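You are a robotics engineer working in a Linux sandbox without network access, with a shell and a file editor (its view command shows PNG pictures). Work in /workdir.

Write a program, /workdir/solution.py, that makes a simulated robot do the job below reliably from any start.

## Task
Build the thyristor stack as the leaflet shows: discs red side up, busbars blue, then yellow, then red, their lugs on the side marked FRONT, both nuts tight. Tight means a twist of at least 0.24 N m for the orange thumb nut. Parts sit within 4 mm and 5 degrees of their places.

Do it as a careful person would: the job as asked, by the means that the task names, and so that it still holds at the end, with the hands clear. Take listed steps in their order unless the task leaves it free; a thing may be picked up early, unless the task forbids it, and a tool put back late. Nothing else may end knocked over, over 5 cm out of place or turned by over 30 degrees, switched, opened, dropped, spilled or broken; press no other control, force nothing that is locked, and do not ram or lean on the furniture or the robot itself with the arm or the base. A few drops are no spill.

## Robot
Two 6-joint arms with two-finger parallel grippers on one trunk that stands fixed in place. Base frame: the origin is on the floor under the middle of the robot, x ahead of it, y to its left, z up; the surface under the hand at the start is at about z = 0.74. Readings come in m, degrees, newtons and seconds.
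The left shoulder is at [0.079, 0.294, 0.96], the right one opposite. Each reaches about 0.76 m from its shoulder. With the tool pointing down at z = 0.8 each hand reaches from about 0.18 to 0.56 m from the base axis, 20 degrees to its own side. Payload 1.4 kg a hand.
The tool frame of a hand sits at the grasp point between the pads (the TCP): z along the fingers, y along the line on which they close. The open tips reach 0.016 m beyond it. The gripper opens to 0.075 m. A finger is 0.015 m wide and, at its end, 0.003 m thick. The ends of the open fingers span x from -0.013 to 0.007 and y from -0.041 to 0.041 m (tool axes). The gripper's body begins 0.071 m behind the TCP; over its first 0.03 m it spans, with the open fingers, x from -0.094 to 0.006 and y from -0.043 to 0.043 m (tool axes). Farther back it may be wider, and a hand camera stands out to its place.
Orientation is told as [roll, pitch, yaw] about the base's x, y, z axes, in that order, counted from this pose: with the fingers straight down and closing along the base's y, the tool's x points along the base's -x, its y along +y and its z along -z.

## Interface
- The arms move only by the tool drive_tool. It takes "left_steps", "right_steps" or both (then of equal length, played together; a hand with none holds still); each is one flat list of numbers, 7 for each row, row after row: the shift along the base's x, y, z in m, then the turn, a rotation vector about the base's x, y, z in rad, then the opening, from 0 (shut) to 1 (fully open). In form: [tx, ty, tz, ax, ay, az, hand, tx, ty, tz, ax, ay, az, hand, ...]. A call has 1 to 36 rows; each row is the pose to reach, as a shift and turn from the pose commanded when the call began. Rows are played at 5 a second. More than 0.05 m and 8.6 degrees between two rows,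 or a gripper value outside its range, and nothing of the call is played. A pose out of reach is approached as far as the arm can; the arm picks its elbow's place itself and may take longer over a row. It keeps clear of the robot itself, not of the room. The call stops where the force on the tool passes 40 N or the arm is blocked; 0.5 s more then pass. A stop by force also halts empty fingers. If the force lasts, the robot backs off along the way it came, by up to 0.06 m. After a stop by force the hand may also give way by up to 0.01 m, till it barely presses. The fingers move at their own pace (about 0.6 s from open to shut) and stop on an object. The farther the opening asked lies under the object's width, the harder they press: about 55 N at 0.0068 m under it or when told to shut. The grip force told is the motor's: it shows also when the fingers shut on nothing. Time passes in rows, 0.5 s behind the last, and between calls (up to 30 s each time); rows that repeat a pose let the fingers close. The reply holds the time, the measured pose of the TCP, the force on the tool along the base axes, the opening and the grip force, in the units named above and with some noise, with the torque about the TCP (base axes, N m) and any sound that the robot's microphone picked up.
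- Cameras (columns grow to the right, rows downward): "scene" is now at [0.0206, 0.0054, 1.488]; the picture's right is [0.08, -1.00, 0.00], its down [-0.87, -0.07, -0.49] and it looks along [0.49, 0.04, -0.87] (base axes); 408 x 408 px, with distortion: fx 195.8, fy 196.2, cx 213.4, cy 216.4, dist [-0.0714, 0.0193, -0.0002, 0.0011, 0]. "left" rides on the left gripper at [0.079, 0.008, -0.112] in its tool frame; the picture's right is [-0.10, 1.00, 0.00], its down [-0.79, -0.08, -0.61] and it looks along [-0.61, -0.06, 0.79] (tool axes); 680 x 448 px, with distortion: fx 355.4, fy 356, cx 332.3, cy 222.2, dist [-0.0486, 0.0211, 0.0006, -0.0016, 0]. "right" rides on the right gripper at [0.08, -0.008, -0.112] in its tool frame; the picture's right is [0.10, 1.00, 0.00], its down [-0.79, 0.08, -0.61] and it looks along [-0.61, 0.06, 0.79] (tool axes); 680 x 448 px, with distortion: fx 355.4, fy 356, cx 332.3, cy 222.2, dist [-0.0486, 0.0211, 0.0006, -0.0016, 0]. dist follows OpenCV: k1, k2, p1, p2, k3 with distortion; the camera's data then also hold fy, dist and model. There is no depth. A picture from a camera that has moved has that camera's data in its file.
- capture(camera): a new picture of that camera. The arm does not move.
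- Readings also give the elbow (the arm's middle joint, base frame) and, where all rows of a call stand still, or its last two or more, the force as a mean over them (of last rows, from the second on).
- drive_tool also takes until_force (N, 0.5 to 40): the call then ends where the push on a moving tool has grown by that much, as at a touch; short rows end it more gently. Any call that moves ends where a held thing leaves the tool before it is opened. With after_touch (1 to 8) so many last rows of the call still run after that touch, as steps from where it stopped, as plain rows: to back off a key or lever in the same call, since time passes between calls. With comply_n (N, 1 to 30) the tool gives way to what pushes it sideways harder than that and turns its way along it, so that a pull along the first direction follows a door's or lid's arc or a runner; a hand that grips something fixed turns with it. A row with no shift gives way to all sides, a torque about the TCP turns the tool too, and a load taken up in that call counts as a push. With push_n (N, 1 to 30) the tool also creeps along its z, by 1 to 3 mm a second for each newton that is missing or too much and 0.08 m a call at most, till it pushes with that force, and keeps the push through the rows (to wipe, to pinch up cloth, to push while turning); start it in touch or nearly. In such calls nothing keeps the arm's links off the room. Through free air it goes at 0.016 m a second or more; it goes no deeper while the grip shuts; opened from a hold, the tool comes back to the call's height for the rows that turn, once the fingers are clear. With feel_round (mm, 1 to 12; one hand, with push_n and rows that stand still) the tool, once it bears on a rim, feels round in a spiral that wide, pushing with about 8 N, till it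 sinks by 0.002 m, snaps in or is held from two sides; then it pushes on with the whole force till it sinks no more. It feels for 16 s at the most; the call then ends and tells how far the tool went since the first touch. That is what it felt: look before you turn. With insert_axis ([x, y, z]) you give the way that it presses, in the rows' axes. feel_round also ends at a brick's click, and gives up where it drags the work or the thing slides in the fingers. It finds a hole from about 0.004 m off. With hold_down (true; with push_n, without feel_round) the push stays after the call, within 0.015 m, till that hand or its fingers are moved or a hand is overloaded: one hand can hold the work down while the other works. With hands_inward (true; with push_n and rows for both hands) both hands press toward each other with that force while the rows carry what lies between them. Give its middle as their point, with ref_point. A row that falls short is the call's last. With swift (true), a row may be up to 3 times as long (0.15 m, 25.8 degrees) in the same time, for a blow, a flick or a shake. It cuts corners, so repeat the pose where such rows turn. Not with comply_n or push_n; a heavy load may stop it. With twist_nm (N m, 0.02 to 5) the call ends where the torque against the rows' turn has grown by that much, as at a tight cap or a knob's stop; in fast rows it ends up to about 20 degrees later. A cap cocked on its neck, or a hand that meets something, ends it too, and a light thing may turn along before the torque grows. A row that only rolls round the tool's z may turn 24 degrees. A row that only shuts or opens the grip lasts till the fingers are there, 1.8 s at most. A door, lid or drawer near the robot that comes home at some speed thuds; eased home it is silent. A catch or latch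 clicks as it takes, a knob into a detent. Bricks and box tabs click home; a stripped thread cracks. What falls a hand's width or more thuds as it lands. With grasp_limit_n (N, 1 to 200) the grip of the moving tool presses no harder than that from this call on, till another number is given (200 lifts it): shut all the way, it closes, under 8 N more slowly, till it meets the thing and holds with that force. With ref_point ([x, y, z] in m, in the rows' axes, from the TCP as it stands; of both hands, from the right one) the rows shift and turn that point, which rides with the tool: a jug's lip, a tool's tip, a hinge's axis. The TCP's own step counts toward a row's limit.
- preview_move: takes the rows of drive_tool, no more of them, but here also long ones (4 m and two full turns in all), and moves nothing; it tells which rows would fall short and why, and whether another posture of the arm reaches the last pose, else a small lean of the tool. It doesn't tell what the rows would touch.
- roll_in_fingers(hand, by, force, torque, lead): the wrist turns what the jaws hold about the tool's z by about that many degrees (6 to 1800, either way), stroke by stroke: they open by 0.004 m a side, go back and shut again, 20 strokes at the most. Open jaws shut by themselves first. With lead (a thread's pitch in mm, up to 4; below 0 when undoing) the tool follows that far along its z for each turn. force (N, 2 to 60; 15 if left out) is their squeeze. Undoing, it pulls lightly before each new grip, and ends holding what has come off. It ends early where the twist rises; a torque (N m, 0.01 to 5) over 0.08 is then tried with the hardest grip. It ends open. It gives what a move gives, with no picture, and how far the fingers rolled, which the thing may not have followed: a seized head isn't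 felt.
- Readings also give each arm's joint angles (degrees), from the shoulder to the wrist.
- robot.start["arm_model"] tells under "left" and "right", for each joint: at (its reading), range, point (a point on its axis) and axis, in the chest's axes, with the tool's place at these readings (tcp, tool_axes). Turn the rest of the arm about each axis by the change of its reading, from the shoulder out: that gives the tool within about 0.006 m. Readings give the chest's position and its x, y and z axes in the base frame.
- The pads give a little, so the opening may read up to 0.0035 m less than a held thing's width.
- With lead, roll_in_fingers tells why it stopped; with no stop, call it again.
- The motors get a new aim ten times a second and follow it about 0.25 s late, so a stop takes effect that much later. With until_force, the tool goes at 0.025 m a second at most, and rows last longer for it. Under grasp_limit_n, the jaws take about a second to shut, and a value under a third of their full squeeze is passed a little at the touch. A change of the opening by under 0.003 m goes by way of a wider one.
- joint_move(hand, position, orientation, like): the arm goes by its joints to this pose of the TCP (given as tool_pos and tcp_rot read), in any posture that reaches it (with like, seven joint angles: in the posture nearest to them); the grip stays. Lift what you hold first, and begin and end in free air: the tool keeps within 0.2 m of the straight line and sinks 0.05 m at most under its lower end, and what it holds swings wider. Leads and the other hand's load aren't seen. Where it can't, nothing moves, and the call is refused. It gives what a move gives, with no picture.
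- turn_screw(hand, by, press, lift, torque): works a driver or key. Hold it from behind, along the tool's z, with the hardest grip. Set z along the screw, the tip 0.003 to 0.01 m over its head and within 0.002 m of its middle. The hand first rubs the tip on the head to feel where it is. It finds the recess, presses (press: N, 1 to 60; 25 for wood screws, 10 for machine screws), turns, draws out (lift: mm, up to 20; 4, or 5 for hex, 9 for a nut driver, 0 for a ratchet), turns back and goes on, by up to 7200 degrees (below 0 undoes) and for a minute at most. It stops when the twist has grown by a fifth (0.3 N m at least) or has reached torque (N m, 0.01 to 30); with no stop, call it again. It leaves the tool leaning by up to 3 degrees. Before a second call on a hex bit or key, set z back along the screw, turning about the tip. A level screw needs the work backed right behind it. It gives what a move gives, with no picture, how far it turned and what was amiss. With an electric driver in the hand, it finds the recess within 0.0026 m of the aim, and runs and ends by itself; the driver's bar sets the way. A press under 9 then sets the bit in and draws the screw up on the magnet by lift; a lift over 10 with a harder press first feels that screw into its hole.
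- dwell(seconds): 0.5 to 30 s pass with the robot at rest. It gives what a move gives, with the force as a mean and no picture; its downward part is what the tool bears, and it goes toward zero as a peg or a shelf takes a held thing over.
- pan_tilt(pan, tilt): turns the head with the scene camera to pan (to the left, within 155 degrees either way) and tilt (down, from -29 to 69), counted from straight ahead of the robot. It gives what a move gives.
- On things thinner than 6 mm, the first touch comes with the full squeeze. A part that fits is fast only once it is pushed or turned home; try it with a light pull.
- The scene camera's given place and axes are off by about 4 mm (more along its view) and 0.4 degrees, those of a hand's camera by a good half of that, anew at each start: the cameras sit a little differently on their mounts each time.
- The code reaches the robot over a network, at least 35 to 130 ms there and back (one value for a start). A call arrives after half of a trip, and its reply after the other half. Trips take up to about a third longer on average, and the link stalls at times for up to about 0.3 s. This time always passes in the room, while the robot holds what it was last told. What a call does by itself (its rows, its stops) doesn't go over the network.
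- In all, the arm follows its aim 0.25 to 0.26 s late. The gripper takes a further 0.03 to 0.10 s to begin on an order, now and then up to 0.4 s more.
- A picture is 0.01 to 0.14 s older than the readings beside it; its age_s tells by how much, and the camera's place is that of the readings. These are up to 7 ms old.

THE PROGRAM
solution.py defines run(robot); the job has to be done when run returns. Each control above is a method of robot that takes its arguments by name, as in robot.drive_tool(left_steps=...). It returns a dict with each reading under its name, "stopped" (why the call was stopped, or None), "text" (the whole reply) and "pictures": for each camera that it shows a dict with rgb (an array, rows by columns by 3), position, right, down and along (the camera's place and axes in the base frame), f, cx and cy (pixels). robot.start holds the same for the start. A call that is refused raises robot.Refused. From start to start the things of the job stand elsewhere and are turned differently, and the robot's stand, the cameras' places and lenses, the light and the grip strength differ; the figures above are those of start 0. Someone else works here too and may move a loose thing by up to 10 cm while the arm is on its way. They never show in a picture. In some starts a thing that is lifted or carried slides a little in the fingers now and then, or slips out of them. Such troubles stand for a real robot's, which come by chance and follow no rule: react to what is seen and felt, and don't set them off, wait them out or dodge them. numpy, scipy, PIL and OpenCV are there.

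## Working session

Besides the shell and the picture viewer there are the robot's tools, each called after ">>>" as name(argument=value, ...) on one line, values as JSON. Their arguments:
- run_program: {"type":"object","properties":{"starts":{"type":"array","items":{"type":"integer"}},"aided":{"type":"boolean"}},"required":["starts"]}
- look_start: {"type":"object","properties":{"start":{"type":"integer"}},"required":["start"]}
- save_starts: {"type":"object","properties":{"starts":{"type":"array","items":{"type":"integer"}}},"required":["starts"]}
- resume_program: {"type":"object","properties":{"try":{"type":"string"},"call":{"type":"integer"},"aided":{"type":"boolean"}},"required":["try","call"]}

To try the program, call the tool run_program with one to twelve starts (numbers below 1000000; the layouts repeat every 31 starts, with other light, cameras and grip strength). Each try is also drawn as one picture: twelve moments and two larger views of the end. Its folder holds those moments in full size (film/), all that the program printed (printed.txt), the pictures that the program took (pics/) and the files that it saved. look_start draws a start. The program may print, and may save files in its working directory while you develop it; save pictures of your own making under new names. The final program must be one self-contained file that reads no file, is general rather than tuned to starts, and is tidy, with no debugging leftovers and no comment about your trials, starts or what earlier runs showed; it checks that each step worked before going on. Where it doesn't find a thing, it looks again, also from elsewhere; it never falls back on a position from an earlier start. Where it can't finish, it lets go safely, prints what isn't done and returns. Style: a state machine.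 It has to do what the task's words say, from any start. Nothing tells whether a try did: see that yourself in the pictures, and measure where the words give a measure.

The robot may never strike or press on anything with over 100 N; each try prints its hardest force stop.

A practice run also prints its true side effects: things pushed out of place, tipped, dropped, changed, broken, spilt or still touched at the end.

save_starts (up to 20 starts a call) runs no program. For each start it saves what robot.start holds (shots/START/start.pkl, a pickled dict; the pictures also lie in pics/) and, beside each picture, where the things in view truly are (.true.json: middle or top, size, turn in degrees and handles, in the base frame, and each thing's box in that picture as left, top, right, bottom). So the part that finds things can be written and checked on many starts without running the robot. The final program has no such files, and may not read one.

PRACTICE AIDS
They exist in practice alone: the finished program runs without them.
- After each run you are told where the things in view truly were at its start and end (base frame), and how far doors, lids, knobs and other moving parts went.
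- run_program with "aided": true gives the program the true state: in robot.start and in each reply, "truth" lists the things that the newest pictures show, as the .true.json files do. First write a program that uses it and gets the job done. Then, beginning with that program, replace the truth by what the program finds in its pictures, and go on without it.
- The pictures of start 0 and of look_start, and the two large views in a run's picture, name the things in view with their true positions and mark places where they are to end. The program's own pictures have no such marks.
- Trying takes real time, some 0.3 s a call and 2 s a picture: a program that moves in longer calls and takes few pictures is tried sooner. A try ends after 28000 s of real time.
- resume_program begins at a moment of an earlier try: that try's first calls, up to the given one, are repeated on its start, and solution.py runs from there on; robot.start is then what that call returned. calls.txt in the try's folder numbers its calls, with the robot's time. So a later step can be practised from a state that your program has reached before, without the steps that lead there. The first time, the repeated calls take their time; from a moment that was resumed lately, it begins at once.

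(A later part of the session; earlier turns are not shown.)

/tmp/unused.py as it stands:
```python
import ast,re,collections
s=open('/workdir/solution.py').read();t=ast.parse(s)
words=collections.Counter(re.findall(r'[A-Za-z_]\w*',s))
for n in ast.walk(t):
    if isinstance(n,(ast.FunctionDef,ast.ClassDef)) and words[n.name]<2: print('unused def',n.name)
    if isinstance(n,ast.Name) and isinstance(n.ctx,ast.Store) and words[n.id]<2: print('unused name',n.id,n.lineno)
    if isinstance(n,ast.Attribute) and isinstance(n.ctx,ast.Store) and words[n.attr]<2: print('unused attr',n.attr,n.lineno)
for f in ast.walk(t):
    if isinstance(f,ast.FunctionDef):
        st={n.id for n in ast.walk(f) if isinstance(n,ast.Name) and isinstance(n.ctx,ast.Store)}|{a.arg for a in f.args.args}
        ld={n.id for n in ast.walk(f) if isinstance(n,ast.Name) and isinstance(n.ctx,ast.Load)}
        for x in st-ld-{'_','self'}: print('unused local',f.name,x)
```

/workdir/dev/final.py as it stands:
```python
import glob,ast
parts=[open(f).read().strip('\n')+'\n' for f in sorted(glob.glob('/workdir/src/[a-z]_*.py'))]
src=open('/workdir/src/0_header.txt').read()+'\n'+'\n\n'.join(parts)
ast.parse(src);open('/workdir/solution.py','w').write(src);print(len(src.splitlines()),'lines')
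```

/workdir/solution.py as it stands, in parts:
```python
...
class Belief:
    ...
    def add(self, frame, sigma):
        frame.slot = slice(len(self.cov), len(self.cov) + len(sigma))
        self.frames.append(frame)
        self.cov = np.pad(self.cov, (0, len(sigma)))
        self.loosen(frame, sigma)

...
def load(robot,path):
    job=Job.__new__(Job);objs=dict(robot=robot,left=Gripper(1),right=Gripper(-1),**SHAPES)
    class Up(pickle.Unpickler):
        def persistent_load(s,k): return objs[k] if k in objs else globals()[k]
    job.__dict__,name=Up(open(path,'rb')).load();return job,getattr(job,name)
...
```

```bash
cd /workdir; python3 dev/final.py; python3 /tmp/unused.py | tail -4; awk 'length>120' solution.py | wc -l; cp solution.py /tmp/final_v2.py; rm -rf /tmp/src_v2; cp -r src /tmp/src_v2; python3 - <<'E'
import random
random.seed(2412);out=[];seen=set()
while len(out)<31:
    n=random.randrange(100,100000)
    if n%31 not in seen: seen.add(n%31);out.append(n)
print(out);print([n%31 for n in out])
E
```

```text
2633 lines
unused def __call__
unused local outline eye
unused local put_back take
0
[44796, 61909, 2179, 86571, 29558, 95455, 50386, 61121, 42095, 83735, 24483, 3355, 95440, 71131, 37880, 28948, 99084, 33090, 25162, 63566, 24717, 17976, 73752, 8269, 95151, 79498, 21116, 73093, 26009, 72155, 27000]
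[1, 2, 9, 19, 15, 6, 11, 20, 28, 4, 24, 7, 22, 17, 29, 25, 8, 13, 21, 16, 10, 27, 3, 23, 12, 14, 5, 26, 0, 18, 30]
```

>>> run_program(starts=[44796,61909,2179,86571,29558], aided=false)

```text
start 44796: the program ran to its end; ended at 1471 s after 951 calls; force stops 0; side effects: none; picture: runs/027_start44796/film.png
truly, at the start (base frame, m): brown insulator middle [0.503, 0.056, 0.749], turned -155.0 degrees; blue-tipped busbar middle [0.27, -0.032, 0.762], turned -136.0 degrees; cooling block middle [0.53, 0.212, 0.752], turned -148.0 degrees; disc thyristor middle [0.443, 0.139, 0.75], turned -168.0 degrees; yellow-tipped busbar middle [0.34, -0.104, 0.762], turned -136.0 degrees; cooling block middle [0.625, 0.175, 0.752], turned -139.0 degrees; disc thyristor middle [0.391, 0.074, 0.75], turned -150.0 degrees; red-tipped busbar middle [0.409, -0.176, 0.762], turned -136.0 degrees; cooling block middle [0.665, 0.102, 0.752], turned -135.0 degrees; brown insulator middle [0.408, -0.035, 0.749], turned -154.0 degrees; clamp bar middle [0.735, 0.0, 0.745], turned 35.0 degrees; orange thumb nut middle [0.65, -0.059, 0.75], turned -52.0 degrees; orange thumb nut middle [0.588, -0.097, 0.75], turned -154.0 degrees; busbar rest middle [0.352, -0.117, 0.745], turned -136.0 degrees; stack foot middle [0.544, -0.021, 0.834], turned -135.0 degrees
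truly, at the end (base frame, m): brown insulator middle [0.546, -0.022, 0.896], turned 53.0 degrees; blue-tipped busbar middle [0.533, -0.009, 0.785], turned -136.0 degrees; cooling block middle [0.545, -0.021, 0.788], turned -135.0 degrees; disc thyristor middle [0.545, -0.021, 0.852], turned -54.0 degrees; yellow-tipped busbar middle [0.533, -0.01, 0.829], turned -136.0 degrees; cooling block middle [0.545, -0.022, 0.833], turned -136.0 degrees; disc thyristor middle [0.545, -0.021, 0.807], turned -133.0 degrees; red-tipped busbar middle [0.533, -0.008, 0.874], turned -137.0 degrees; cooling block middle [0.545, -0.023, 0.878], turned -136.0 degrees; clamp bar middle [0.545, -0.021, 0.91], turned 45.0 degrees; orange thumb nut middle [0.575, 0.008, 0.925], turned -14.0 degrees; orange thumb nut middle [0.515, -0.051, 0.925], turned -144.0 degrees; busbar rest middle [0.352, -0.117, 0.745], turned -136.0 degrees
truly, parts that move: printer power switch slides from 0 (shut) to 10 (open) mm: 0 at the start, 0 to 0 on the way, 0 at the end
Trouble: the cooling block slipped out.
Trouble: the thumb nut does not go down.
The stack is built, and both nuts are tight.

start 61909: the program ran to its end; ended at 1347 s after 797 calls; force stops 0; side effects: none; picture: runs/027_start61909/film.png
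truly, at the start (base frame, m): brown insulator middle [0.301, 0.051, 0.749], turned -159.0 degrees; blue-tipped busbar middle [0.326, -0.042, 0.762], turned -137.0 degrees; cooling block middle [0.556, 0.261, 0.752], turned -168.0 degrees; disc thyristor middle [0.445, 0.163, 0.75], turned -144.0 degrees; yellow-tipped busbar middle [0.394, -0.115, 0.762], turned -137.0 degrees; cooling block middle [0.574, 0.126, 0.752], turned -133.0 degrees; disc thyristor middle [0.392, 0.083, 0.75], turned -138.0 degrees; red-tipped busbar middle [0.462, -0.189, 0.762], turned -137.0 degrees; cooling block middle [0.667, 0.105, 0.752], turned -129.0 degrees; brown insulator middle [0.459, 0.016, 0.749], turned -146.0 degrees; clamp bar middle [0.736, 0.059, 0.745], turned -145.0 degrees; orange thumb nut middle [0.641, -0.1, 0.75], turned 24.0 degrees; orange thumb nut middle [0.574, -0.12, 0.75], turned -123.0 degrees; busbar rest middle [0.406, -0.128, 0.745], turned -137.0 degrees; stack foot middle [0.544, -0.021, 0.834], turned -135.0 degrees
truly, at the end (base frame, m): blue-tipped busbar middle [0.532, -0.009, 0.785], turned -134.0 degrees; cooling block middle [0.545, -0.022, 0.832], turned -135.0 degrees; disc thyristor middle [0.546, -0.021, 0.852], turned -108.0 degrees; yellow-tipped busbar middle [0.533, -0.01, 0.829], turned -135.0 degrees; cooling block middle [0.546, -0.022, 0.788], turned -135.0 degrees; disc thyristor middle [0.546, -0.023, 0.807], turned -119.0 degrees; red-tipped busbar middle [0.532, -0.008, 0.874], turned -135.0 degrees; cooling block middle [0.545, -0.022, 0.877], turned -135.0 degrees; brown insulator middle [0.546, -0.022, 0.896], turned -79.0 degrees; clamp bar middle [0.545, -0.021, 0.91], turned -134.0 degrees; orange thumb nut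 middle [0.574, 0.008, 0.925], turned 46.0 degrees; orange thumb nut middle [0.515, -0.051, 0.924], turned 68.0 degrees; busbar rest middle [0.406, -0.128, 0.745], turned -137.0 degrees
truly, parts that move: printer power switch slides from 0 (shut) to 10 (open) mm: 0 at the start, 0 to 0 on the way, 0 at the end
The stack is built, and both nuts are tight.

start 2179: the program ran to its end; ended at 1541 s after 926 calls; force stops 0; side effects: none; picture: runs/027_start2179/film.png
truly, at the start (base frame, m): brown insulator middle [0.468, 0.044, 0.749], turned -135.0 degrees; blue-tipped busbar middle [0.274, -0.031, 0.762], turned -140.0 degrees; cooling block middle [0.487, 0.177, 0.752], turned -132.0 degrees; disc thyristor middle [0.417, 0.085, 0.75], turned -133.0 degrees; yellow-tipped busbar middle [0.338, -0.108, 0.762], turned -140.0 degrees; cooling block middle [0.545, 0.112, 0.752], turned -138.0 degrees; disc thyristor middle [0.367, 0.033, 0.75], turned -148.0 degrees; red-tipped busbar middle [0.478, -0.216, 0.758], turned -14.0 degrees; cooling block middle [0.633, 0.06, 0.752], turned -130.0 degrees; brown insulator middle [0.422, -0.016, 0.749], turned -145.0 degrees; clamp bar middle [0.709, -0.026, 0.745], turned -124.0 degrees; orange thumb nut middle [0.64, -0.116, 0.75], turned -166.0 degrees; orange thumb nut middle [0.59, -0.153, 0.75], turned -6.0 degrees; busbar rest middle [0.349, -0.122, 0.745], turned -140.0 degrees; stack foot middle [0.509, -0.057, 0.834], turned -135.0 degrees; leaflet middle [0.707, -0.279, 0.873], turned -143.0 degrees
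truly, at the end (base frame, m): brown insulator middle [0.511, -0.057, 0.896], turned -178.0 degrees; blue-tipped busbar middle [0.497, -0.046, 0.785], turned -135.0 degrees; cooling block middle [0.51, -0.057, 0.788], turned -136.0 degrees; disc thyristor middle [0.511, -0.057, 0.852], turned -170.0 degrees; yellow-tipped busbar middle [0.497, -0.046, 0.829], turned -135.0 degrees; cooling block middle [0.51, -0.057, 0.833], turned -136.0 degrees; disc thyristor middle [0.511, -0.058, 0.807], turned -163.0 degrees; red-tipped busbar middle [0.497, -0.046, 0.874], turned -136.0 degrees; cooling block middle [0.511, -0.057, 0.878], turned -135.0 degrees; brown insulator middle [0.509, -0.057, 0.764], turned -147.0 degrees; clamp bar middle [0.51, -0.056, 0.91], turned -135.0 degrees; orange thumb nut middle [0.479, -0.086, 0.925], turned -116.0 degrees; orange thumb nut middle [0.539, -0.027, 0.925], turned 49.0 degrees; busbar rest middle [0.345, -0.127, 0.745], turned -138.0 degrees
Trouble: the disc slipped out.
Trouble: the cooling block slipped out.
Trouble: the cooling block slipped out.
The stack is built, and both nuts are tight.

start 86571: the program ran to its end; ended at 1257 s after 714 calls; force stops 0; side effects: none; picture: runs/027_start86571/film.png
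truly, at the start (base frame, m): brown insulator middle [0.433, 0.004, 0.749], turned 15.0 degrees; blue-tipped busbar middle [0.261, -0.152, 0.762], turned -137.0 degrees; cooling block middle [0.479, 0.171, 0.752], turned -122.0 degrees; disc thyristor middle [0.361, 0.069, 0.75], turned 82.0 degrees; yellow-tipped busbar middle [0.329, -0.225, 0.762], turned -137.0 degrees; cooling block middle [0.543, 0.115, 0.752], turned -137.0 degrees; disc thyristor middle [0.271, -0.027, 0.75], turned -148.0 degrees; red-tipped busbar middle [0.397, -0.298, 0.762], turned -137.0 degrees; cooling block middle [0.57, 0.011, 0.752], turned -138.0 degrees; brown insulator middle [0.359, -0.077, 0.749], turned -166.0 degrees; clamp bar middle [0.667, -0.084, 0.745], turned -125.0 degrees; orange thumb nut middle [0.612, -0.044, 0.75], turned -113.0 degrees; orange thumb nut middle [0.493, -0.196, 0.75], turned 171.0 degrees; busbar rest middle [0.341, -0.238, 0.745], turned -137.0 degrees; stack foot middle [0.474, -0.092, 0.834], turned -135.0 degrees; leaflet middle [0.691, -0.271, 0.873], turned -135.0 degrees
truly, at the end (base frame, m): blue-tipped busbar middle [0.462, -0.08, 0.785], turned -135.0 degrees; cooling block middle [0.475, -0.092, 0.832], turned -135.0 degrees; yellow-tipped busbar middle [0.462, -0.079, 0.829], turned -135.0 degrees; cooling block middle [0.475, -0.092, 0.788], turned -135.0 degrees; disc thyristor middle [0.474, -0.092, 0.852], turned -178.0 degrees; red-tipped busbar middle [0.462, -0.079, 0.874], turned -136.0 degrees; cooling block middle [0.475, -0.092, 0.877], turned -136.0 degrees; brown insulator middle [0.475, -0.092, 0.896], turned -91.0 degrees; clamp bar middle [0.475, -0.092, 0.91], turned -135.0 degrees; orange thumb nut middle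 [0.444, -0.122, 0.924], turned 69.0 degrees; orange thumb nut middle [0.503, -0.062, 0.925], turned -178.0 degrees; busbar rest middle [0.341, -0.238, 0.745], turned -137.0 degrees; stack foot middle [0.474, -0.092, 0.834], turned -135.0 degrees
The stack is built, and both nuts are tight.

start 29558: the program ran to its end; ended at 1443 s after 847 calls; force stops 0; side effects: none; picture: runs/027_start29558/film.png
truly, at the start (base frame, m): brown insulator middle [0.53, 0.081, 0.749], turned 39.0 degrees; blue-tipped busbar middle [0.333, -0.035, 0.762], turned -140.0 degrees; cooling block middle [0.556, 0.241, 0.752], turned -124.0 degrees; disc thyristor middle [0.482, 0.146, 0.75], turned -101.0 degrees; yellow-tipped busbar middle [0.397, -0.112, 0.762], turned -140.0 degrees; cooling block middle [0.647, 0.116, 0.752], turned -116.0 degrees; disc thyristor middle [0.417, 0.098, 0.75], turned -144.0 degrees; red-tipped busbar middle [0.465, -0.211, 0.76], turned -5.0 degrees; cooling block middle [0.743, -0.013, 0.752], turned 48.0 degrees; brown insulator middle [0.463, 0.019, 0.749], turned -26.0 degrees; clamp bar middle [0.705, 0.046, 0.745], turned -128.0 degrees; orange thumb nut middle [0.618, -0.081, 0.75], turned 139.0 degrees; orange thumb nut middle [0.59, -0.146, 0.75], turned -112.0 degrees; stack foot middle [0.544, -0.021, 0.834], turned -135.0 degrees; busbar rest middle [0.408, -0.125, 0.745], turned -140.0 degrees
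truly, at the end (base frame, m): brown insulator middle [0.545, -0.022, 0.896], turned 39.0 degrees; blue-tipped busbar middle [0.533, -0.009, 0.785], turned -135.0 degrees; cooling block middle [0.546, -0.021, 0.788], turned -136.0 degrees; disc thyristor middle [0.546, -0.022, 0.807], turned -125.0 degrees; yellow-tipped busbar middle [0.533, -0.009, 0.829], turned -136.0 degrees; cooling block middle [0.545, -0.021, 0.832], turned 44.0 degrees; disc thyristor middle [0.545, -0.021, 0.852], turned -84.0 degrees; red-tipped busbar middle [0.533, -0.01, 0.874], turned -136.0 degrees; cooling block middle [0.545, -0.021, 0.877], turned 44.0 degrees; brown insulator middle [0.544, -0.021, 0.764], turned -43.0 degrees; clamp bar middle [0.546, -0.022, 0.91], turned -135.0 degrees; orange thumb nut middle [0.515, -0.051, 0.924], turned -42.0 degrees; orange thumb nut middle [0.574, 0.008, 0.925], turned -85.0 degrees; busbar rest middle [0.408, -0.125, 0.745], turned -140.0 degrees
truly, parts that move: printer power switch slides from 0 (shut) to 10 (open) mm: 0 at the start, 0 to 0 on the way, 0 at the end
The stack is built, and both nuts are tight.
```

```bash
cd /workdir; cmp solution.py /tmp/final_v2.py && echo same; wc -l solution.py; ls runs | tail -5
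```

```text
same
2633 solution.py
027_start2179
027_start29558
027_start44796
027_start61909
027_start86571
```

>>> run_program(starts=[95455,50386,61121,42095,83735])

```text
start 95455: the program ran to its end; ended at 1429 s after 855 calls; force stops 0; side effects: none; picture: runs/028_start95455/film.png
truly, at the start (base frame, m): brown insulator middle [0.59, 0.053, 0.749], turned -34.0 degrees; blue-tipped busbar middle [0.251, -0.183, 0.762], turned -135.0 degrees; cooling block middle [0.475, 0.086, 0.752], turned -137.0 degrees; disc thyristor middle [0.376, -0.137, 0.75], turned 122.0 degrees; yellow-tipped busbar middle [0.322, -0.254, 0.762], turned -135.0 degrees; cooling block middle [0.508, -0.008, 0.752], turned -133.0 degrees; disc thyristor middle [0.326, -0.047, 0.75], turned -145.0 degrees; red-tipped busbar middle [0.424, -0.348, 0.763], turned -76.0 degrees; cooling block middle [0.582, -0.057, 0.752], turned -135.0 degrees; brown insulator middle [0.25, -0.081, 0.749], turned 58.0 degrees; clamp bar middle [0.678, -0.092, 0.745], turned -127.0 degrees; orange thumb nut middle [0.604, -0.188, 0.75], turned -126.0 degrees; orange thumb nut middle [0.509, -0.243, 0.75], turned -125.0 degrees; busbar rest middle [0.334, -0.267, 0.745], turned -135.0 degrees; stack foot middle [0.474, -0.163, 0.834], turned -135.0 degrees; leaflet middle [0.705, -0.362, 0.873], turned -129.0 degrees
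truly, at the end (base frame, m): brown insulator middle [0.475, -0.162, 0.896], turned -35.0 degrees; blue-tipped busbar middle [0.461, -0.152, 0.785], turned -135.0 degrees; cooling block middle [0.475, -0.163, 0.788], turned -135.0 degrees; disc thyristor middle [0.475, -0.162, 0.852], turned 37.0 degrees; yellow-tipped busbar middle [0.462, -0.15, 0.829], turned -135.0 degrees; cooling block middle [0.475, -0.163, 0.833], turned -136.0 degrees; disc thyristor middle [0.476, -0.163, 0.807], turned -107.0 degrees; red-tipped busbar middle [0.461, -0.151, 0.874], turned -135.0 degrees; cooling block middle [0.475, -0.162, 0.878], turned -136.0 degrees; brown insulator middle [0.473, -0.163, 0.764], turned -85.0 degrees; clamp bar middle [0.475, -0.162, 0.91], turned -136.0 degrees; orange thumb nut middle [0.503, -0.133, 0.925], turned -87.0 degrees; orange thumb nut middle [0.444, -0.192, 0.925], turned -63.0 degrees; busbar rest middle [0.334, -0.267, 0.745], turned -135.0 degrees; stack foot middle [0.474, -0.162, 0.834], turned -135.0 degrees
Trouble: the insulator does not sit in its place.
The stack is built, and both nuts are tight.

start 50386: the program ran to its end; ended at 1346 s after 811 calls; force stops 0; side effects: none; picture: runs/028_start50386/film.png
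truly, at the start (base frame, m): brown insulator middle [0.53, 0.098, 0.749], turned 9.0 degrees; blue-tipped busbar middle [0.321, -0.049, 0.762], turned -141.0 degrees; cooling block middle [0.561, 0.235, 0.752], turned -129.0 degrees; disc thyristor middle [0.437, 0.148, 0.75], turned 116.0 degrees; yellow-tipped busbar middle [0.384, -0.126, 0.762], turned -141.0 degrees; cooling block middle [0.602, 0.164, 0.752], turned -135.0 degrees; disc thyristor middle [0.391, 0.078, 0.75], turned -132.0 degrees; red-tipped busbar middle [0.508, -0.173, 0.76], turned -56.0 degrees; cooling block middle [0.667, 0.114, 0.752], turned -146.0 degrees; brown insulator middle [0.446, -0.007, 0.749], turned 152.0 degrees; clamp bar middle [0.728, 0.057, 0.745], turned -129.0 degrees; orange thumb nut middle [0.664, -0.101, 0.75], turned -95.0 degrees; orange thumb nut middle [0.601, -0.143, 0.75], turned -111.0 degrees; busbar rest middle [0.395, -0.139, 0.745], turned -141.0 degrees; stack foot middle [0.544, -0.021, 0.834], turned -135.0 degrees
truly, at the end (base frame, m): brown insulator middle [0.545, -0.022, 0.764], turned -66.0 degrees; blue-tipped busbar middle [0.533, -0.01, 0.785], turned -135.0 degrees; cooling block middle [0.546, -0.021, 0.788], turned -136.0 degrees; disc thyristor middle [0.546, -0.022, 0.807], turned 120.0 degrees; yellow-tipped busbar middle [0.533, -0.009, 0.829], turned -135.0 degrees; cooling block middle [0.545, -0.021, 0.832], turned -136.0 degrees; disc thyristor middle [0.546, -0.02, 0.852], turned -96.0 degrees; red-tipped busbar middle [0.533, -0.009, 0.874], turned -136.0 degrees; cooling block middle [0.545, -0.022, 0.877], turned -136.0 degrees; brown insulator middle [0.545, -0.022, 0.896], turned -157.0 degrees; clamp bar middle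 [0.544, -0.022, 0.91], turned -136.0 degrees; orange thumb nut middle [0.515, -0.051, 0.924], turned 148.0 degrees; orange thumb nut middle [0.574, 0.008, 0.925], turned -63.0 degrees; busbar rest middle [0.395, -0.139, 0.745], turned -141.0 degrees; printer power switch middle [0.151, -0.737, 0.835], slid to 0.0 (shut 0.0, open 0.01)
truly, parts that move: printer power switch slides from 0 (shut) to 10 (open) mm: 0 at the start, 0 to 0 on the way, 0 at the end
Trouble: the cooling block slipped out.
Trouble: the cooling block is not seen.
The stack is built, and both nuts are tight.

start 61121: the program ran to its end; ended at 1195 s after 698 calls; force stops 0; side effects: none; picture: runs/028_start61121/film.png
truly, at the start (base frame, m): brown insulator middle [0.464, -0.02, 0.749], turned -148.0 degrees; blue-tipped busbar middle [0.306, -0.168, 0.762], turned -134.0 degrees; cooling block middle [0.505, 0.122, 0.752], turned 32.0 degrees; disc thyristor middle [0.404, 0.026, 0.75], turned 73.0 degrees; yellow-tipped busbar middle [0.377, -0.238, 0.762], turned -134.0 degrees; cooling block middle [0.584, 0.068, 0.752], turned -148.0 degrees; disc thyristor middle [0.376, -0.084, 0.75], turned -161.0 degrees; red-tipped busbar middle [0.485, -0.285, 0.762], turned 129.0 degrees; cooling block middle [0.613, -0.038, 0.752], turned -134.0 degrees; brown insulator middle [0.292, -0.042, 0.749], turned -37.0 degrees; clamp bar middle [0.716, -0.091, 0.745], turned -139.0 degrees; orange thumb nut middle [0.647, -0.182, 0.75], turned -108.0 degrees; orange thumb nut middle [0.549, -0.234, 0.75], turned -171.0 degrees; busbar rest middle [0.39, -0.25, 0.745], turned -134.0 degrees; stack foot middle [0.509, -0.127, 0.834], turned -135.0 degrees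; leaflet middle [0.74, -0.323, 0.873], turned -141.0 degrees
truly, at the end (base frame, m): brown insulator middle [0.51, -0.128, 0.896], turned -131.0 degrees; blue-tipped busbar middle [0.498, -0.116, 0.785], turned -135.0 degrees; cooling block middle [0.51, -0.128, 0.832], turned 45.0 degrees; disc thyristor middle [0.511, -0.128, 0.807], turned 68.0 degrees; yellow-tipped busbar middle [0.498, -0.115, 0.829], turned -135.0 degrees; cooling block middle [0.511, -0.128, 0.788], turned -135.0 degrees; disc thyristor middle [0.51, -0.128, 0.852], turned 173.0 degrees; red-tipped busbar middle [0.497, -0.115, 0.874], turned -135.0 degrees; cooling block middle [0.51, -0.128, 0.877], turned -135.0 degrees; brown insulator middle [0.508, -0.127, 0.764], turned 23.0 degrees; clamp bar middle [0.51, -0.127, 0.91], turned -135.0 degrees; orange thumb nut middle [0.539, -0.098, 0.925], turned -48.0 degrees; orange thumb nut middle [0.479, -0.157, 0.924], turned 80.0 degrees; busbar rest middle [0.39, -0.25, 0.745], turned -134.0 degrees; stack foot middle [0.509, -0.127, 0.834], turned -135.0 degrees
Trouble: the cooling block slipped out.
The stack is built, and both nuts are tight.

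start 42095: the program ran to its end; ended at 1327 s after 797 calls; force stops 0; side effects: none; picture: runs/028_start42095/film.png
truly, at the start (base frame, m): brown insulator middle [0.451, 0.038, 0.749], turned -149.0 degrees; blue-tipped busbar middle [0.277, -0.067, 0.76], turned -109.0 degrees; cooling block middle [0.515, 0.182, 0.752], turned -137.0 degrees; disc thyristor middle [0.389, 0.112, 0.75], turned -133.0 degrees; yellow-tipped busbar middle [0.361, -0.162, 0.762], turned 78.0 degrees; cooling block middle [0.562, 0.113, 0.752], turned -135.0 degrees; disc thyristor middle [0.34, 0.042, 0.75], turned 146.0 degrees; red-tipped busbar middle [0.437, -0.269, 0.762], turned 14.0 degrees; cooling block middle [0.654, 0.068, 0.752], turned -133.0 degrees; brown insulator middle [0.407, -0.025, 0.749], turned -144.0 degrees; clamp bar middle [0.714, -0.029, 0.745], turned -108.0 degrees; orange thumb nut middle [0.606, -0.082, 0.75], turned -110.0 degrees; orange thumb nut middle [0.522, -0.18, 0.75], turned -108.0 degrees; busbar rest middle [0.37, -0.16, 0.745], turned -135.0 degrees; stack foot middle [0.509, -0.056, 0.834], turned -135.0 degrees; leaflet middle [0.697, -0.289, 0.873], turned -130.0 degrees
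truly, at the end (base frame, m): brown insulator middle [0.511, -0.058, 0.896], turned -102.0 degrees; blue-tipped busbar middle [0.498, -0.044, 0.785], turned -136.0 degrees; cooling block middle [0.51, -0.057, 0.788], turned -136.0 degrees; disc thyristor middle [0.51, -0.056, 0.807], turned -122.0 degrees; yellow-tipped busbar middle [0.497, -0.046, 0.829], turned -136.0 degrees; cooling block middle [0.51, -0.056, 0.833], turned -136.0 degrees; disc thyristor middle [0.509, -0.056, 0.852], turned -118.0 degrees; red-tipped busbar middle [0.498, -0.045, 0.874], turned -136.0 degrees; cooling block middle [0.51, -0.057, 0.877], turned -136.0 degrees; brown insulator middle [0.51, -0.057, 0.764], turned -143.0 degrees; clamp bar middle [0.51, -0.058, 0.91], turned -136.0 degrees; orange thumb nut middle [0.479, -0.086, 0.925], turned 107.0 degrees; orange thumb nut middle [0.539, -0.027, 0.925], turned -48.0 degrees; busbar rest middle [0.37, -0.16, 0.745], turned -135.0 degrees
The stack is built, and both nuts are tight.

start 83735: the program ran to its end; ended at 1446 s after 881 calls; force stops 0; side effects: none; picture: runs/028_start83735/film.png
truly, at the start (base frame, m): brown insulator middle [0.481, 0.098, 0.749], turned 50.0 degrees; blue-tipped busbar middle [0.293, -0.039, 0.762], turned -135.0 degrees; cooling block middle [0.542, 0.234, 0.752], turned -134.0 degrees; disc thyristor middle [0.451, 0.166, 0.75], turned 47.0 degrees; yellow-tipped busbar middle [0.363, -0.11, 0.762], turned -135.0 degrees; cooling block middle [0.625, 0.175, 0.752], turned -126.0 degrees; disc thyristor middle [0.364, 0.043, 0.75], turned -166.0 degrees; red-tipped busbar middle [0.451, -0.199, 0.762], turned -62.0 degrees; cooling block middle [0.67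, 0.087, 0.752], turned -137.0 degrees; brown insulator middle [0.459, 0.009, 0.749], turned -123.0 degrees; clamp bar middle [0.705, 0.013, 0.745], turned 58.0 degrees; orange thumb nut middle [0.66, -0.082, 0.75], turned -129.0 degrees; orange thumb nut middle [0.583, -0.136, 0.75], turned -108.0 degrees; busbar rest middle [0.376, -0.123, 0.745], turned -135.0 degrees; stack foot middle [0.544, -0.021, 0.834], turned -135.0 degrees
truly, at the end (base frame, m): brown insulator middle [0.545, -0.022, 0.764], turned 51.0 degrees; blue-tipped busbar middle [0.533, -0.009, 0.785], turned -136.0 degrees; cooling block middle [0.544, -0.02, 0.788], turned -135.0 degrees; disc thyristor middle [0.544, -0.02, 0.807], turned 32.0 degrees; yellow-tipped busbar middle [0.532, -0.009, 0.829], turned -135.0 degrees; cooling block middle [0.544, -0.02, 0.833], turned -135.0 degrees; disc thyristor middle [0.545, -0.02, 0.852], turned -74.0 degrees; red-tipped busbar middle [0.533, -0.01, 0.874], turned -135.0 degrees; cooling block middle [0.544, -0.021, 0.877], turned -135.0 degrees; brown insulator middle [0.544, -0.021, 0.896], turned -52.0 degrees; clamp bar middle [0.545, -0.021, 0.91], turned -134.0 degrees; orange thumb nut middle [0.515, -0.051, 0.925], turned 155.0 degrees; orange thumb nut middle [0.574, 0.008, 0.925], turned -84.0 degrees; busbar rest middle [0.376, -0.123, 0.745], turned -135.0 degrees
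truly, parts that move: printer power switch slides from 0 (shut) to 10 (open) mm: 0 at the start, 0 to 0 on the way, 0 at the end
Trouble: the blue busbar slipped out.
Trouble: the disc does not sit in its place.
The stack is built, and both nuts are tight.
```

View /workdir/runs/028_start83735/film.png

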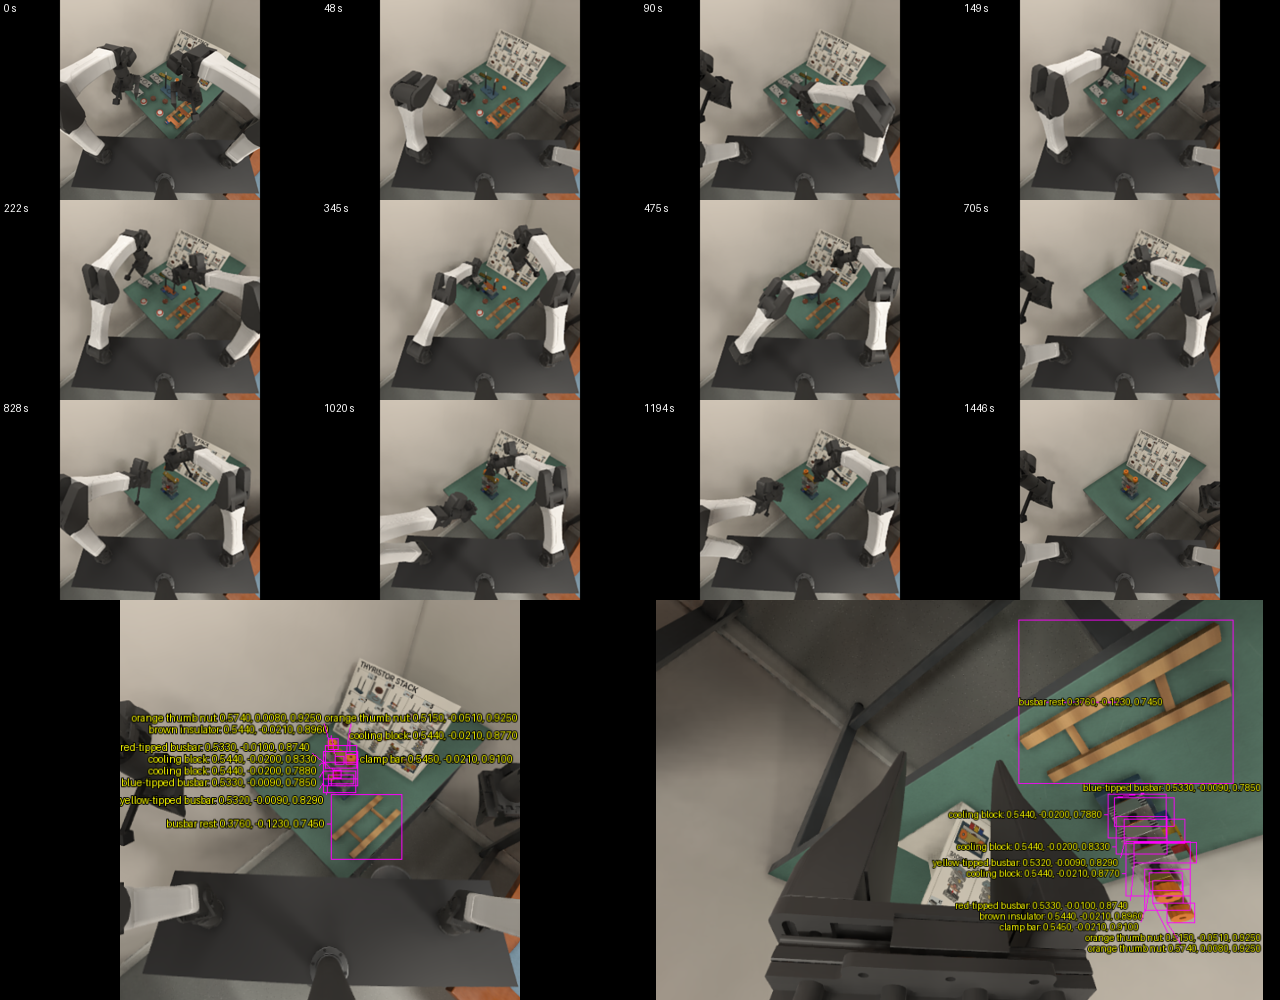

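```bash
cd /workdir; ls runs/028_start83735 runs/028_start83735/film; tail -25 runs/028_start83735/calls.txt | cut -c1-260; grep -n "twist" solution.py
```

```text
runs/028_start83735:
calls.txt
film
film.png
pics
printed.txt
solution.py

runs/028_start83735/film:
00_0s.png
01_48s.png
02_90s.png
03_149s.png
04_222s.png
05_345s.png
06_475s.png
07_705s.png
08_828s.png
09_1020s.png
10_1194s.png
11_1446s.png
857 1415.3 s drive_tool
858 1416.1 s drive_tool
859 1417.3 s drive_tool
860 1419.8 s drive_tool
861 1421.1 s drive_tool
862 1422.1 s drive_tool
863 1423.1 s drive_tool
864 1424.8 s drive_tool
865 1424.8 s capture
866 1425.0 s capture
867 1427.2 s drive_tool
868 1428.9 s drive_tool
869 1429.0 s capture
870 1429.5 s capture
871 1431.4 s drive_tool
872 1432.8 s drive_tool
873 1434.2 s drive_tool
874 1435.3 s drive_tool
875 1436.8 s drive_tool
876 1437.8 s drive_tool
877 1439.4 s drive_tool
878 1439.5 s capture
879 1439.7 s capture
880 1442.5 s drive_tool
881 1445.9 s drive_tool
1556:    """The cost of a posture that is stretched or twisted."""
2083:        twist = turn(2, 0.6 * size / ROD_X * np.sin(0.55 * k) * (arm.held.shape.symmetry > 0))
2084:        poses = place @ shift(size * np.cos(0.9 * k), size * np.sin(0.9 * k)) @ twist @ inv(arm.held.T)
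2487:    def twist(self, turns, grip, torque, press=0.0):
2501:        stop = arm.play(arm.hand.joints(self.on_nut(turns[1:]))[0], force=-press * EZ, twist_nm=torque)
2504:            stop = arm.play(arm.hand.joints(onward)[0], twist_nm=torque)
2523:            if self.twist(self.turns, LIGHT_GRIP, SNUG, press):
2531:        return self.leave_nut if self.twist(slowly, FIRM_GRIP, TIGHT) else self.run_down
```

```bash
cd /workdir; sed -n 2395,2633p solution.py; grep -n "^SNUG\|^TIGHT\|LIGHT_GRIP *[,=]\|FIRM_GRIP *[,=]" solution.py | head
```

```text
        """Both cameras must see that the part sits; in doubt, they look again from nearer. If not, it is taken up."""
        arm, thing = self.move.arm, self.move.thing
        if self.sightings(thing) == 2 and self.sits(thing):
            return self.done_with(thing)
        points = carry(thing.world(), thing.shape.spots[:, :3] + thing.shape.spots[:, 3:6] * MM)
        self.inspect(arm, points, facing=2 * EZ - self.foot.T[:3, 1])
        self.watch(arm, points, arm.aimed()[None])
        if not self.sightings(thing):
            matches = np.concatenate([np.equal(*self.eyes.colours(viewer, thing)) for viewer in self.arms])
            if matches.sum() < 0.4 * len(matches):
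                self.room.lose(thing)
                raise Trouble(f'the {thing.shape.name} is not on the stack')
        if not self.sits(thing):
            self.misfits += 1
            raise Trouble(f'the {thing.shape.name} does not sit in its place')
        return self.done_with(thing)

    def review(self):
        """Where a part will not fit, the round one under it may be out of its ring: uncover that and check it again."""
        upper = [thing for thing in self.room.others(*self.stack) if thing.parent is self.foot]
        clearing = upper and self.planner.put_away(upper[0], carry(self.foot.T, self.foot.shape.corners))
        if clearing and self.detours < MOST_DETOURS:
            self.move = clearing
            return self.fetch
        self.misfits, self.move = 0, self.move._replace(thing=self.stack.pop())
        self.place = np.eye(4)
        return self.check

    def done_with(self, thing):
        self.stack.append(thing)
        self.misfits = 0
        if len(self.stack) > self.record:
            self.record, self.detours, self.failures, self.planner.whim = len(self.stack), 0, 0, 0
        return self.choose

    # ------------------------------------------------------------ states: the nuts

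    def thread(self):
        """Slip the held nut over the end of its rod, see that it is on, and give it a first turn."""
        (foot, place, _), arm, nut = self.seat(), self.move.arm, self.move.thing
        self.line_up()
        self.sink(-LEAD_IN - 2 * MM, 6.5 * MM, 0.1)
        arm.exert(-0.7 * EZ)
        self.eyes.look_both(arm, nut)
        start = self.over_seat(-LEAD_IN)
        off = (inv(start) @ nut.world())[:3, 3]
        if norm(off[:2]) > 6 * MM or off[2] > 3.5 * MM:
            raise Trouble('the nut does not go onto its rod')
        turns = self.planner.stroke(arm, nut, start, self.move.grip)[0]
        arm.play(arm.hand.joints(start @ turns @ inv(nut.T))[0], grasp_limit_n=LIGHT_GRIP)
        self.let_go(arm, shift(z=-LEAD_IN) @ place, spread(0.3, 1, 0.3, 0), foot)
        if nut not in self.eyes.look(arm) + self.eyes.look(arm.partner):
            self.inspect(arm, carry(nut.world(), nut.shape.clumps[:, 0]))
            if nut not in self.eyes.look(arm) and np.equal(*self.eyes.colours(arm, nut)).sum() < 3:
                self.room.lose(nut)
                raise Trouble('the nut is not on its rod')
        self.to_turn.append(nut)
        return self.done_with(nut)

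    def rod_place(self, nut):
        return self.foot.world() @ shift(np.sign(nut.T[0, 3]) * ROD_X, 0, nut.T[2, 3])

    def on_nut(self, turns):
        return self.rod_place(self.move.thing) @ turns @ self.move.grip

    def bar(self):
        return self.stack[LEAFLET.index('clamp bar') + 1]

    def over_bar(self, nut):
        """How far a nut stands over the clamp bar, were that level."""
        return nut.T[2, 3] - self.bar().T[2, 3] - self.bar().shape.height

    def reach_nut(self):
        """Put the open fingers round a nut on its rod, with the other hand's camera watching."""
        nut = self.to_turn[0]
        holds = self.planner.wrenches(nut, self.rod_place(nut))
        if not holds:
            raise Trouble('no hand can turn the nut')
        arm, (grip, width, cost) = holds[0].arm, nut.shape.grips[holds[0].grip]
        self.move = Move(cost, nut, arm, grip, width, nut.world(), True, holds[0])
        self.turns = self.planner.stroke(arm, nut, self.rod_place(nut), grip)[0]
        work = self.on_nut(self.turns[::-1])
        points = np.vstack([carry(thing.world(), thing.shape.clumps[:, 0]) for thing in (nut, nut, self.bar())])
        self.watch(arm, points, np.concatenate([work[[-1]], work, [arm.aimed(), shift(z=0.05) @ work[-1]]]))
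        self.travel(arm, shift(z=HOVER) @ work[-1], opened(width, TO_TAKE))
        nut.slack, self.strokes = nut.free(spread(0.5, 3, 2, 0)), 0
        self.eyes.look(arm.partner)
        self.eyes.look(arm)
        arm.follow([self.on_nut(self.turns[0])], 0.2)
        arm.load_point = PAD
        return self.run_down if self.over_bar(nut) > NEAR_BAR or len(self.stack) <= len(LEAFLET) else self.tighten

    def twist(self, turns, grip, torque, press=0.0):
        """Take hold of the nut, turn it, let go and go back. Tells whether it came to a stop.

        A firm grip may slide onto the flats of the nut first, so its stop counts only if going on stops again.
        """
        arm, nut, opening = self.move.arm, self.move.thing, opened(self.move.width, 11 * MM)
        self.strokes += 1
        if self.strokes > MOST_STROKES:
            raise Trouble('the nut does not come tight')
        arm.settle(self.on_nut(turns[0]), 2 * MM, tries=2)
        arm.fingers(0.0, grasp_limit_n=grip)
        if not -5 * MM < arm.opening - self.move.width < 2.5 * MM:
            raise Trouble('the fingers missed the nut')
        start, rod = arm.hand.world(), self.rod_place(nut)
        stop = arm.play(arm.hand.joints(self.on_nut(turns[1:]))[0], force=-press * EZ, twist_nm=torque)
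        if stop and grip == FIRM_GRIP:
            onward = rod @ turn(2, -np.arange(1, 27) * SLOW_TURN) @ inv(rod) @ arm.aimed()
            stop = arm.play(arm.hand.joints(onward)[0], twist_nm=torque)
        turned = -step_between(start, arm.hand.world())[5]
        self.turned += turned
        nut.T[2, 3] -= min(PITCH * turned / (2 * np.pi), self.over_bar(nut) + NEAR_BAR)
        self.belief.loosen(self.foot, spread(0.2, 0, 0, 0.2))
        if press:
            arm.exert(0 * EZ)
        arm.fingers(opening, grasp_limit_n=FULL_GRIP)
        back = self.turns[0] @ turn(2, np.linspace(-turned, 0, int(abs(turned) / NOTCH) + 2))
        arm.play(arm.hand.joints(self.on_nut(back))[0])
        return bool(stop)

    def run_down(self):
        """Quick strokes with a light grip. The first nut must stop short of the clamp bar, or it would tip it."""
        nut, alone = self.move.thing, len(self.stack) <= len(LEAFLET)
        for _ in range(3):
            if alone and self.over_bar(nut) < NEAR_BAR:
                return self.leave_nut
            press = 1.0 if nut.T[2, 3] > ROD_TOP - LEAD_IN - MM else 0.0
            if self.twist(self.turns, LIGHT_GRIP, SNUG, press):
                return self.leave_nut if alone else self.tighten
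        self.eyes.look(self.move.arm.partner)
        return self.tighten if self.over_bar(nut) < -NEAR_BAR / 2 and not alone else self.run_down

    def tighten(self):
        """Turn slowly with a firm grip, up to the torque."""
        slowly = self.turns[0] @ turn(2, -np.arange(37) * SLOW_TURN)
        return self.leave_nut if self.twist(slowly, FIRM_GRIP, TIGHT) else self.run_down

    def leave_nut(self):
        """Draw back, and see that the nut is down. If it had to be tightened, the other one is tried again."""
        arm, nut = self.move.arm, self.move.thing
        arm.follow([self.planner.way_out(arm, arm.aimed(), arm.opening)], 0.3)
        self.belief.loosen(nut, spread(0, 1, 0, 0))
        self.eyes.look(arm)
        self.eyes.look(arm.partner)
        nut.slack = None
        if self.over_bar(nut) > 3 * NEAR_BAR:
            raise Trouble('the nut is not down on the clamp bar')
        again = self.turned > 20 * DEG and self.detours < MOST_DETOURS
        self.to_turn = [other for other in self.stack[-2:] if again and other.shape is nut.shape and other is not nut]
        self.turned, self.detours = 0, self.detours + 1
        return self.choose

    # ------------------------------------------------------------ states: troubles and the end

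    def react(self, trouble):
        print(f'Trouble: {trouble}.')
        self.failures += 1
        self.planner.whim = min(self.failures, 3)
        return self.recover if self.failures <= MOST_FAILURES else self.give_up

    def recover(self):
        """Back out of a step that went wrong. A part in the hand gets another go, or is put down to be taken anew."""
        if not len(self.room.patches):
            return self.survey
        for arm in self.arms:
            if arm.dropped():
                return self.after_drop
            if length(arm.aimed(), arm.hand.world()) > 0.6:
                arm.follow([arm.hand.world()], 0.5)
            if arm.held:
                self.raise_clear(arm)
                self.eyes.look(arm)
                if self.failures > 1:
                    self.travel(arm.partner, arm.partner.home, 0.0)
                swung = length(inv(arm.held.T), self.move.grip) > 2
                if self.move.final and self.failures % 3 and not swung and not self.foot.lost():
                    return self.bring
                self.back_out(arm, arm.opening)
                self.move = self.planner.put_back(self.move) or self.move
                return self.bring if self.move.final else self.set_aside
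        for arm in self.arms:
            self.withdraw(arm)
        for thing in self.room.things:
            thing.slack = None
        for arm in sorted(self.arms, key=lambda arm: length(arm.aimed(), arm.home)):
            self.travel(arm, arm.home, 0.0)
        if self.room.lost():
            self.room.search_anew()
        return self.choose

    def after_drop(self):
        """A part has slipped out. Over its seat it may have fallen into place; otherwise it must be sought."""
        arm, thing = self.move.arm, self.move.thing
        over_seat = self.move.final and norm((thing.world() - self.move.goal)[:2, 3]) < 12 * MM
        if over_seat and thing.shape.name != NUT:
            self.release(arm, self.seated(), spread(3, 2, 4, 3), self.foot)
            self.withdraw(arm)
            return self.check
        self.release(arm, thing.world(), np.zeros(6))
        self.room.lose(thing)
        self.withdraw(arm)
        return self.choose

    def give_up(self):
        """Put down what is held, draw back, and tell what is left undone."""
        for arm in [arm for arm in self.arms if arm.home is not None]:
            with suppress(Trouble):
                if arm.held and not arm.dropped():
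                    self.raise_clear(arm)
                    self.move = self.planner.put_back(self.move) or self.move._replace(final=True)
                    if not self.move.final:
                        self.set_aside()
            with suppress(Trouble):
                if arm.held and not arm.dropped():
                    poses = shift(z=-np.arange(60) * 5 * MM) @ arm.aimed()
                    arm.follow([poses[np.argmin(self.planner.gaps(arm, poses) > 2 * MM)]], 0.2)
            with suppress(Trouble):
                arm.held = None
                self.withdraw(arm)
                self.travel(arm, arm.home)
        missing = LEAFLET[max(len(self.stack) - 1, 0):]
        print(f'Not done. Not on the stack: {", ".join(missing) or "nothing"}. '
              f'Nuts not tight: {missing.count(NUT) + len(self.to_turn)}.')

    def finish(self):
        for arm in self.arms:
            self.travel(arm, arm.home)
        print('The stack is built, and both nuts are tight.')


def run(robot):
    job = Job(robot)
    state = job.survey
    while state:
        try:
            state = state()
        except Trouble as trouble:
            state = job.react(trouble)
1966:LIGHT_GRIP, FIRM_GRIP, FULL_GRIP = 10, 35, 200
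1967:SNUG, TIGHT, SLOW_TURN = 0.22, 0.42, 0.8 * DEG
2523:            if self.twist(self.turns, LIGHT_GRIP, SNUG, press):
2531:        return self.leave_nut if self.twist(slowly, FIRM_GRIP, TIGHT) else self.run_down
```

```bash
cd /workdir; cp solution.py /workdir/dev/final_v2_keep.py; f=$(ls shots/*/pics/*scene*.true.json | head -1); python3 -c "
import json,sys
d=json.load(open('$f'))
d=d if isinstance(d,list) else d.get('things',d)
print([t for t in d if 'nut' in json.dumps(t)][:1])"
grep -n "drive_tool" solution.py | head; for r in 028_start95455 028_start50386 028_start61121 028_start42095 027_start44796 027_start2179; do echo $r; tail -28 runs/$r/calls.txt | awk '{printf "%s:%s:%s ", $1,$2,substr($4,1,1)}'; echo; done
```

```text
[{'name': 'orange thumb nut', 'centre': [0.677, -0.064, 0.75], 'size': [0.032, 0.032, 0.02], 'yaw': 118.0, 'tilt': 0, 'foot_top_z': [0.74, 0.76], 'box': [236, 173, 242, 179]}]
1175:                reply = self.robot.drive_tool(**{self.side + '_steps': rows.ravel().tolist()}, **options)
028_start95455
828:1392.1:d 829:1393.1:d 830:1394.1:d 831:1395.0:d 832:1396.2:d 833:1397.4:d 834:1399.5:d 835:1400.8:d 836:1401.8:d 837:1403.5:d 838:1403.6:c 839:1403.8:c 840:1406.8:d 841:1408.6:d 842:1408.7:c 843:1409.2:c 844:1411.2:d 845:1412.0:d 846:1413.7:d 847:1416.3:d 848:1418.2:d 849:1419.3:d 850:1420.4:d 851:1422.0:d 852:1422.1:c 853:1422.6:c 854:1426.4:d 855:1429.4:d 
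028_start50386
784:1305.4:d 785:1306.2:d 786:1308.0:d 787:1308.8:d 788:1309.9:d 789:1311.5:d 790:1314.7:d 791:1315.7:d 792:1316.7:d 793:1318.3:d 794:1318.3:c 795:1318.6:c 796:1322.2:d 797:1324.2:d 798:1324.3:c 799:1324.7:c 800:1326.6:d 801:1327.3:d 802:1328.7:d 803:1333.3:d 804:1335.2:d 805:1336.5:d 806:1337.7:d 807:1339.3:d 808:1339.3:c 809:1339.5:c 810:1342.5:d 811:1346.0:d 
028_start61121
671:1152.8:d 672:1154.8:d 673:1155.8:d 674:1157.5:d 675:1158.3:d 676:1159.5:d 677:1161.2:d 678:1165.3:d 679:1166.3:d 680:1167.5:d 681:1169.1:d 682:1169.3:c 683:1169.5:c 684:1171.7:d 685:1173.5:d 686:1173.6:c 687:1174.2:c 688:1176.5:d 689:1177.9:d 690:1181.2:d 691:1184.0:d 692:1185.0:d 693:1186.2:d 694:1187.8:d 695:1187.9:c 696:1188.5:c 697:1191.5:d 698:1194.8:d 
028_start42095
770:1291.0:d 771:1293.1:d 772:1294.1:d 773:1295.6:d 774:1296.8:d 775:1298.2:d 776:1299.2:d 777:1300.5:d 778:1301.5:d 779:1303.2:d 780:1303.3:c 781:1303.5:c 782:1306.2:d 783:1307.8:d 784:1307.8:c 785:1308.1:c 786:1310.0:d 787:1310.8:d 788:1312.5:d 789:1315.1:d 790:1316.8:d 791:1317.8:d 792:1318.9:d 793:1320.5:d 794:1320.6:c 795:1320.8:c 796:1323.5:d 797:1326.8:d 
027_start44796
924:1437.0:d 925:1438.4:d 926:1439.4:d 927:1440.3:d 928:1441.3:d 929:1442.4:d 930:1444.9:d 931:1446.1:d 932:1447.0:d 933:1448.0:d 934:1449.6:d 935:1449.6:c 936:1449.8:c 937:1452.8:d 938:1454.9:d 939:1455.0:c 940:1455.2:c 941:1457.1:d 942:1458.6:d 943:1459.9:d 944:1461.5:d 945:1462.4:d 946:1463.4:d 947:1465.0:d 948:1465.0:c 949:1465.2:c 950:1467.7:d 951:1471.1:d 
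027_start2179
899:1495.3:d 900:1496.9:d 901:1498.1:d 902:1498.9:d 903:1500.1:d 904:1501.4:d 905:1510.1:d 906:1511.4:d 907:1512.7:d 908:1514.2:d 909:1515.8:d 910:1515.9:c 911:1516.1:c 912:1519.3:d 913:1521.1:d 914:1521.2:c 915:1521.7:c 916:1523.8:d 917:1525.2:d 918:1528.1:d 919:1529.9:d 920:1531.0:d 921:1532.0:d 922:1533.8:d 923:1533.9:c 924:1534.4:c 925:1537.3:d 926:1540.6:d 
```

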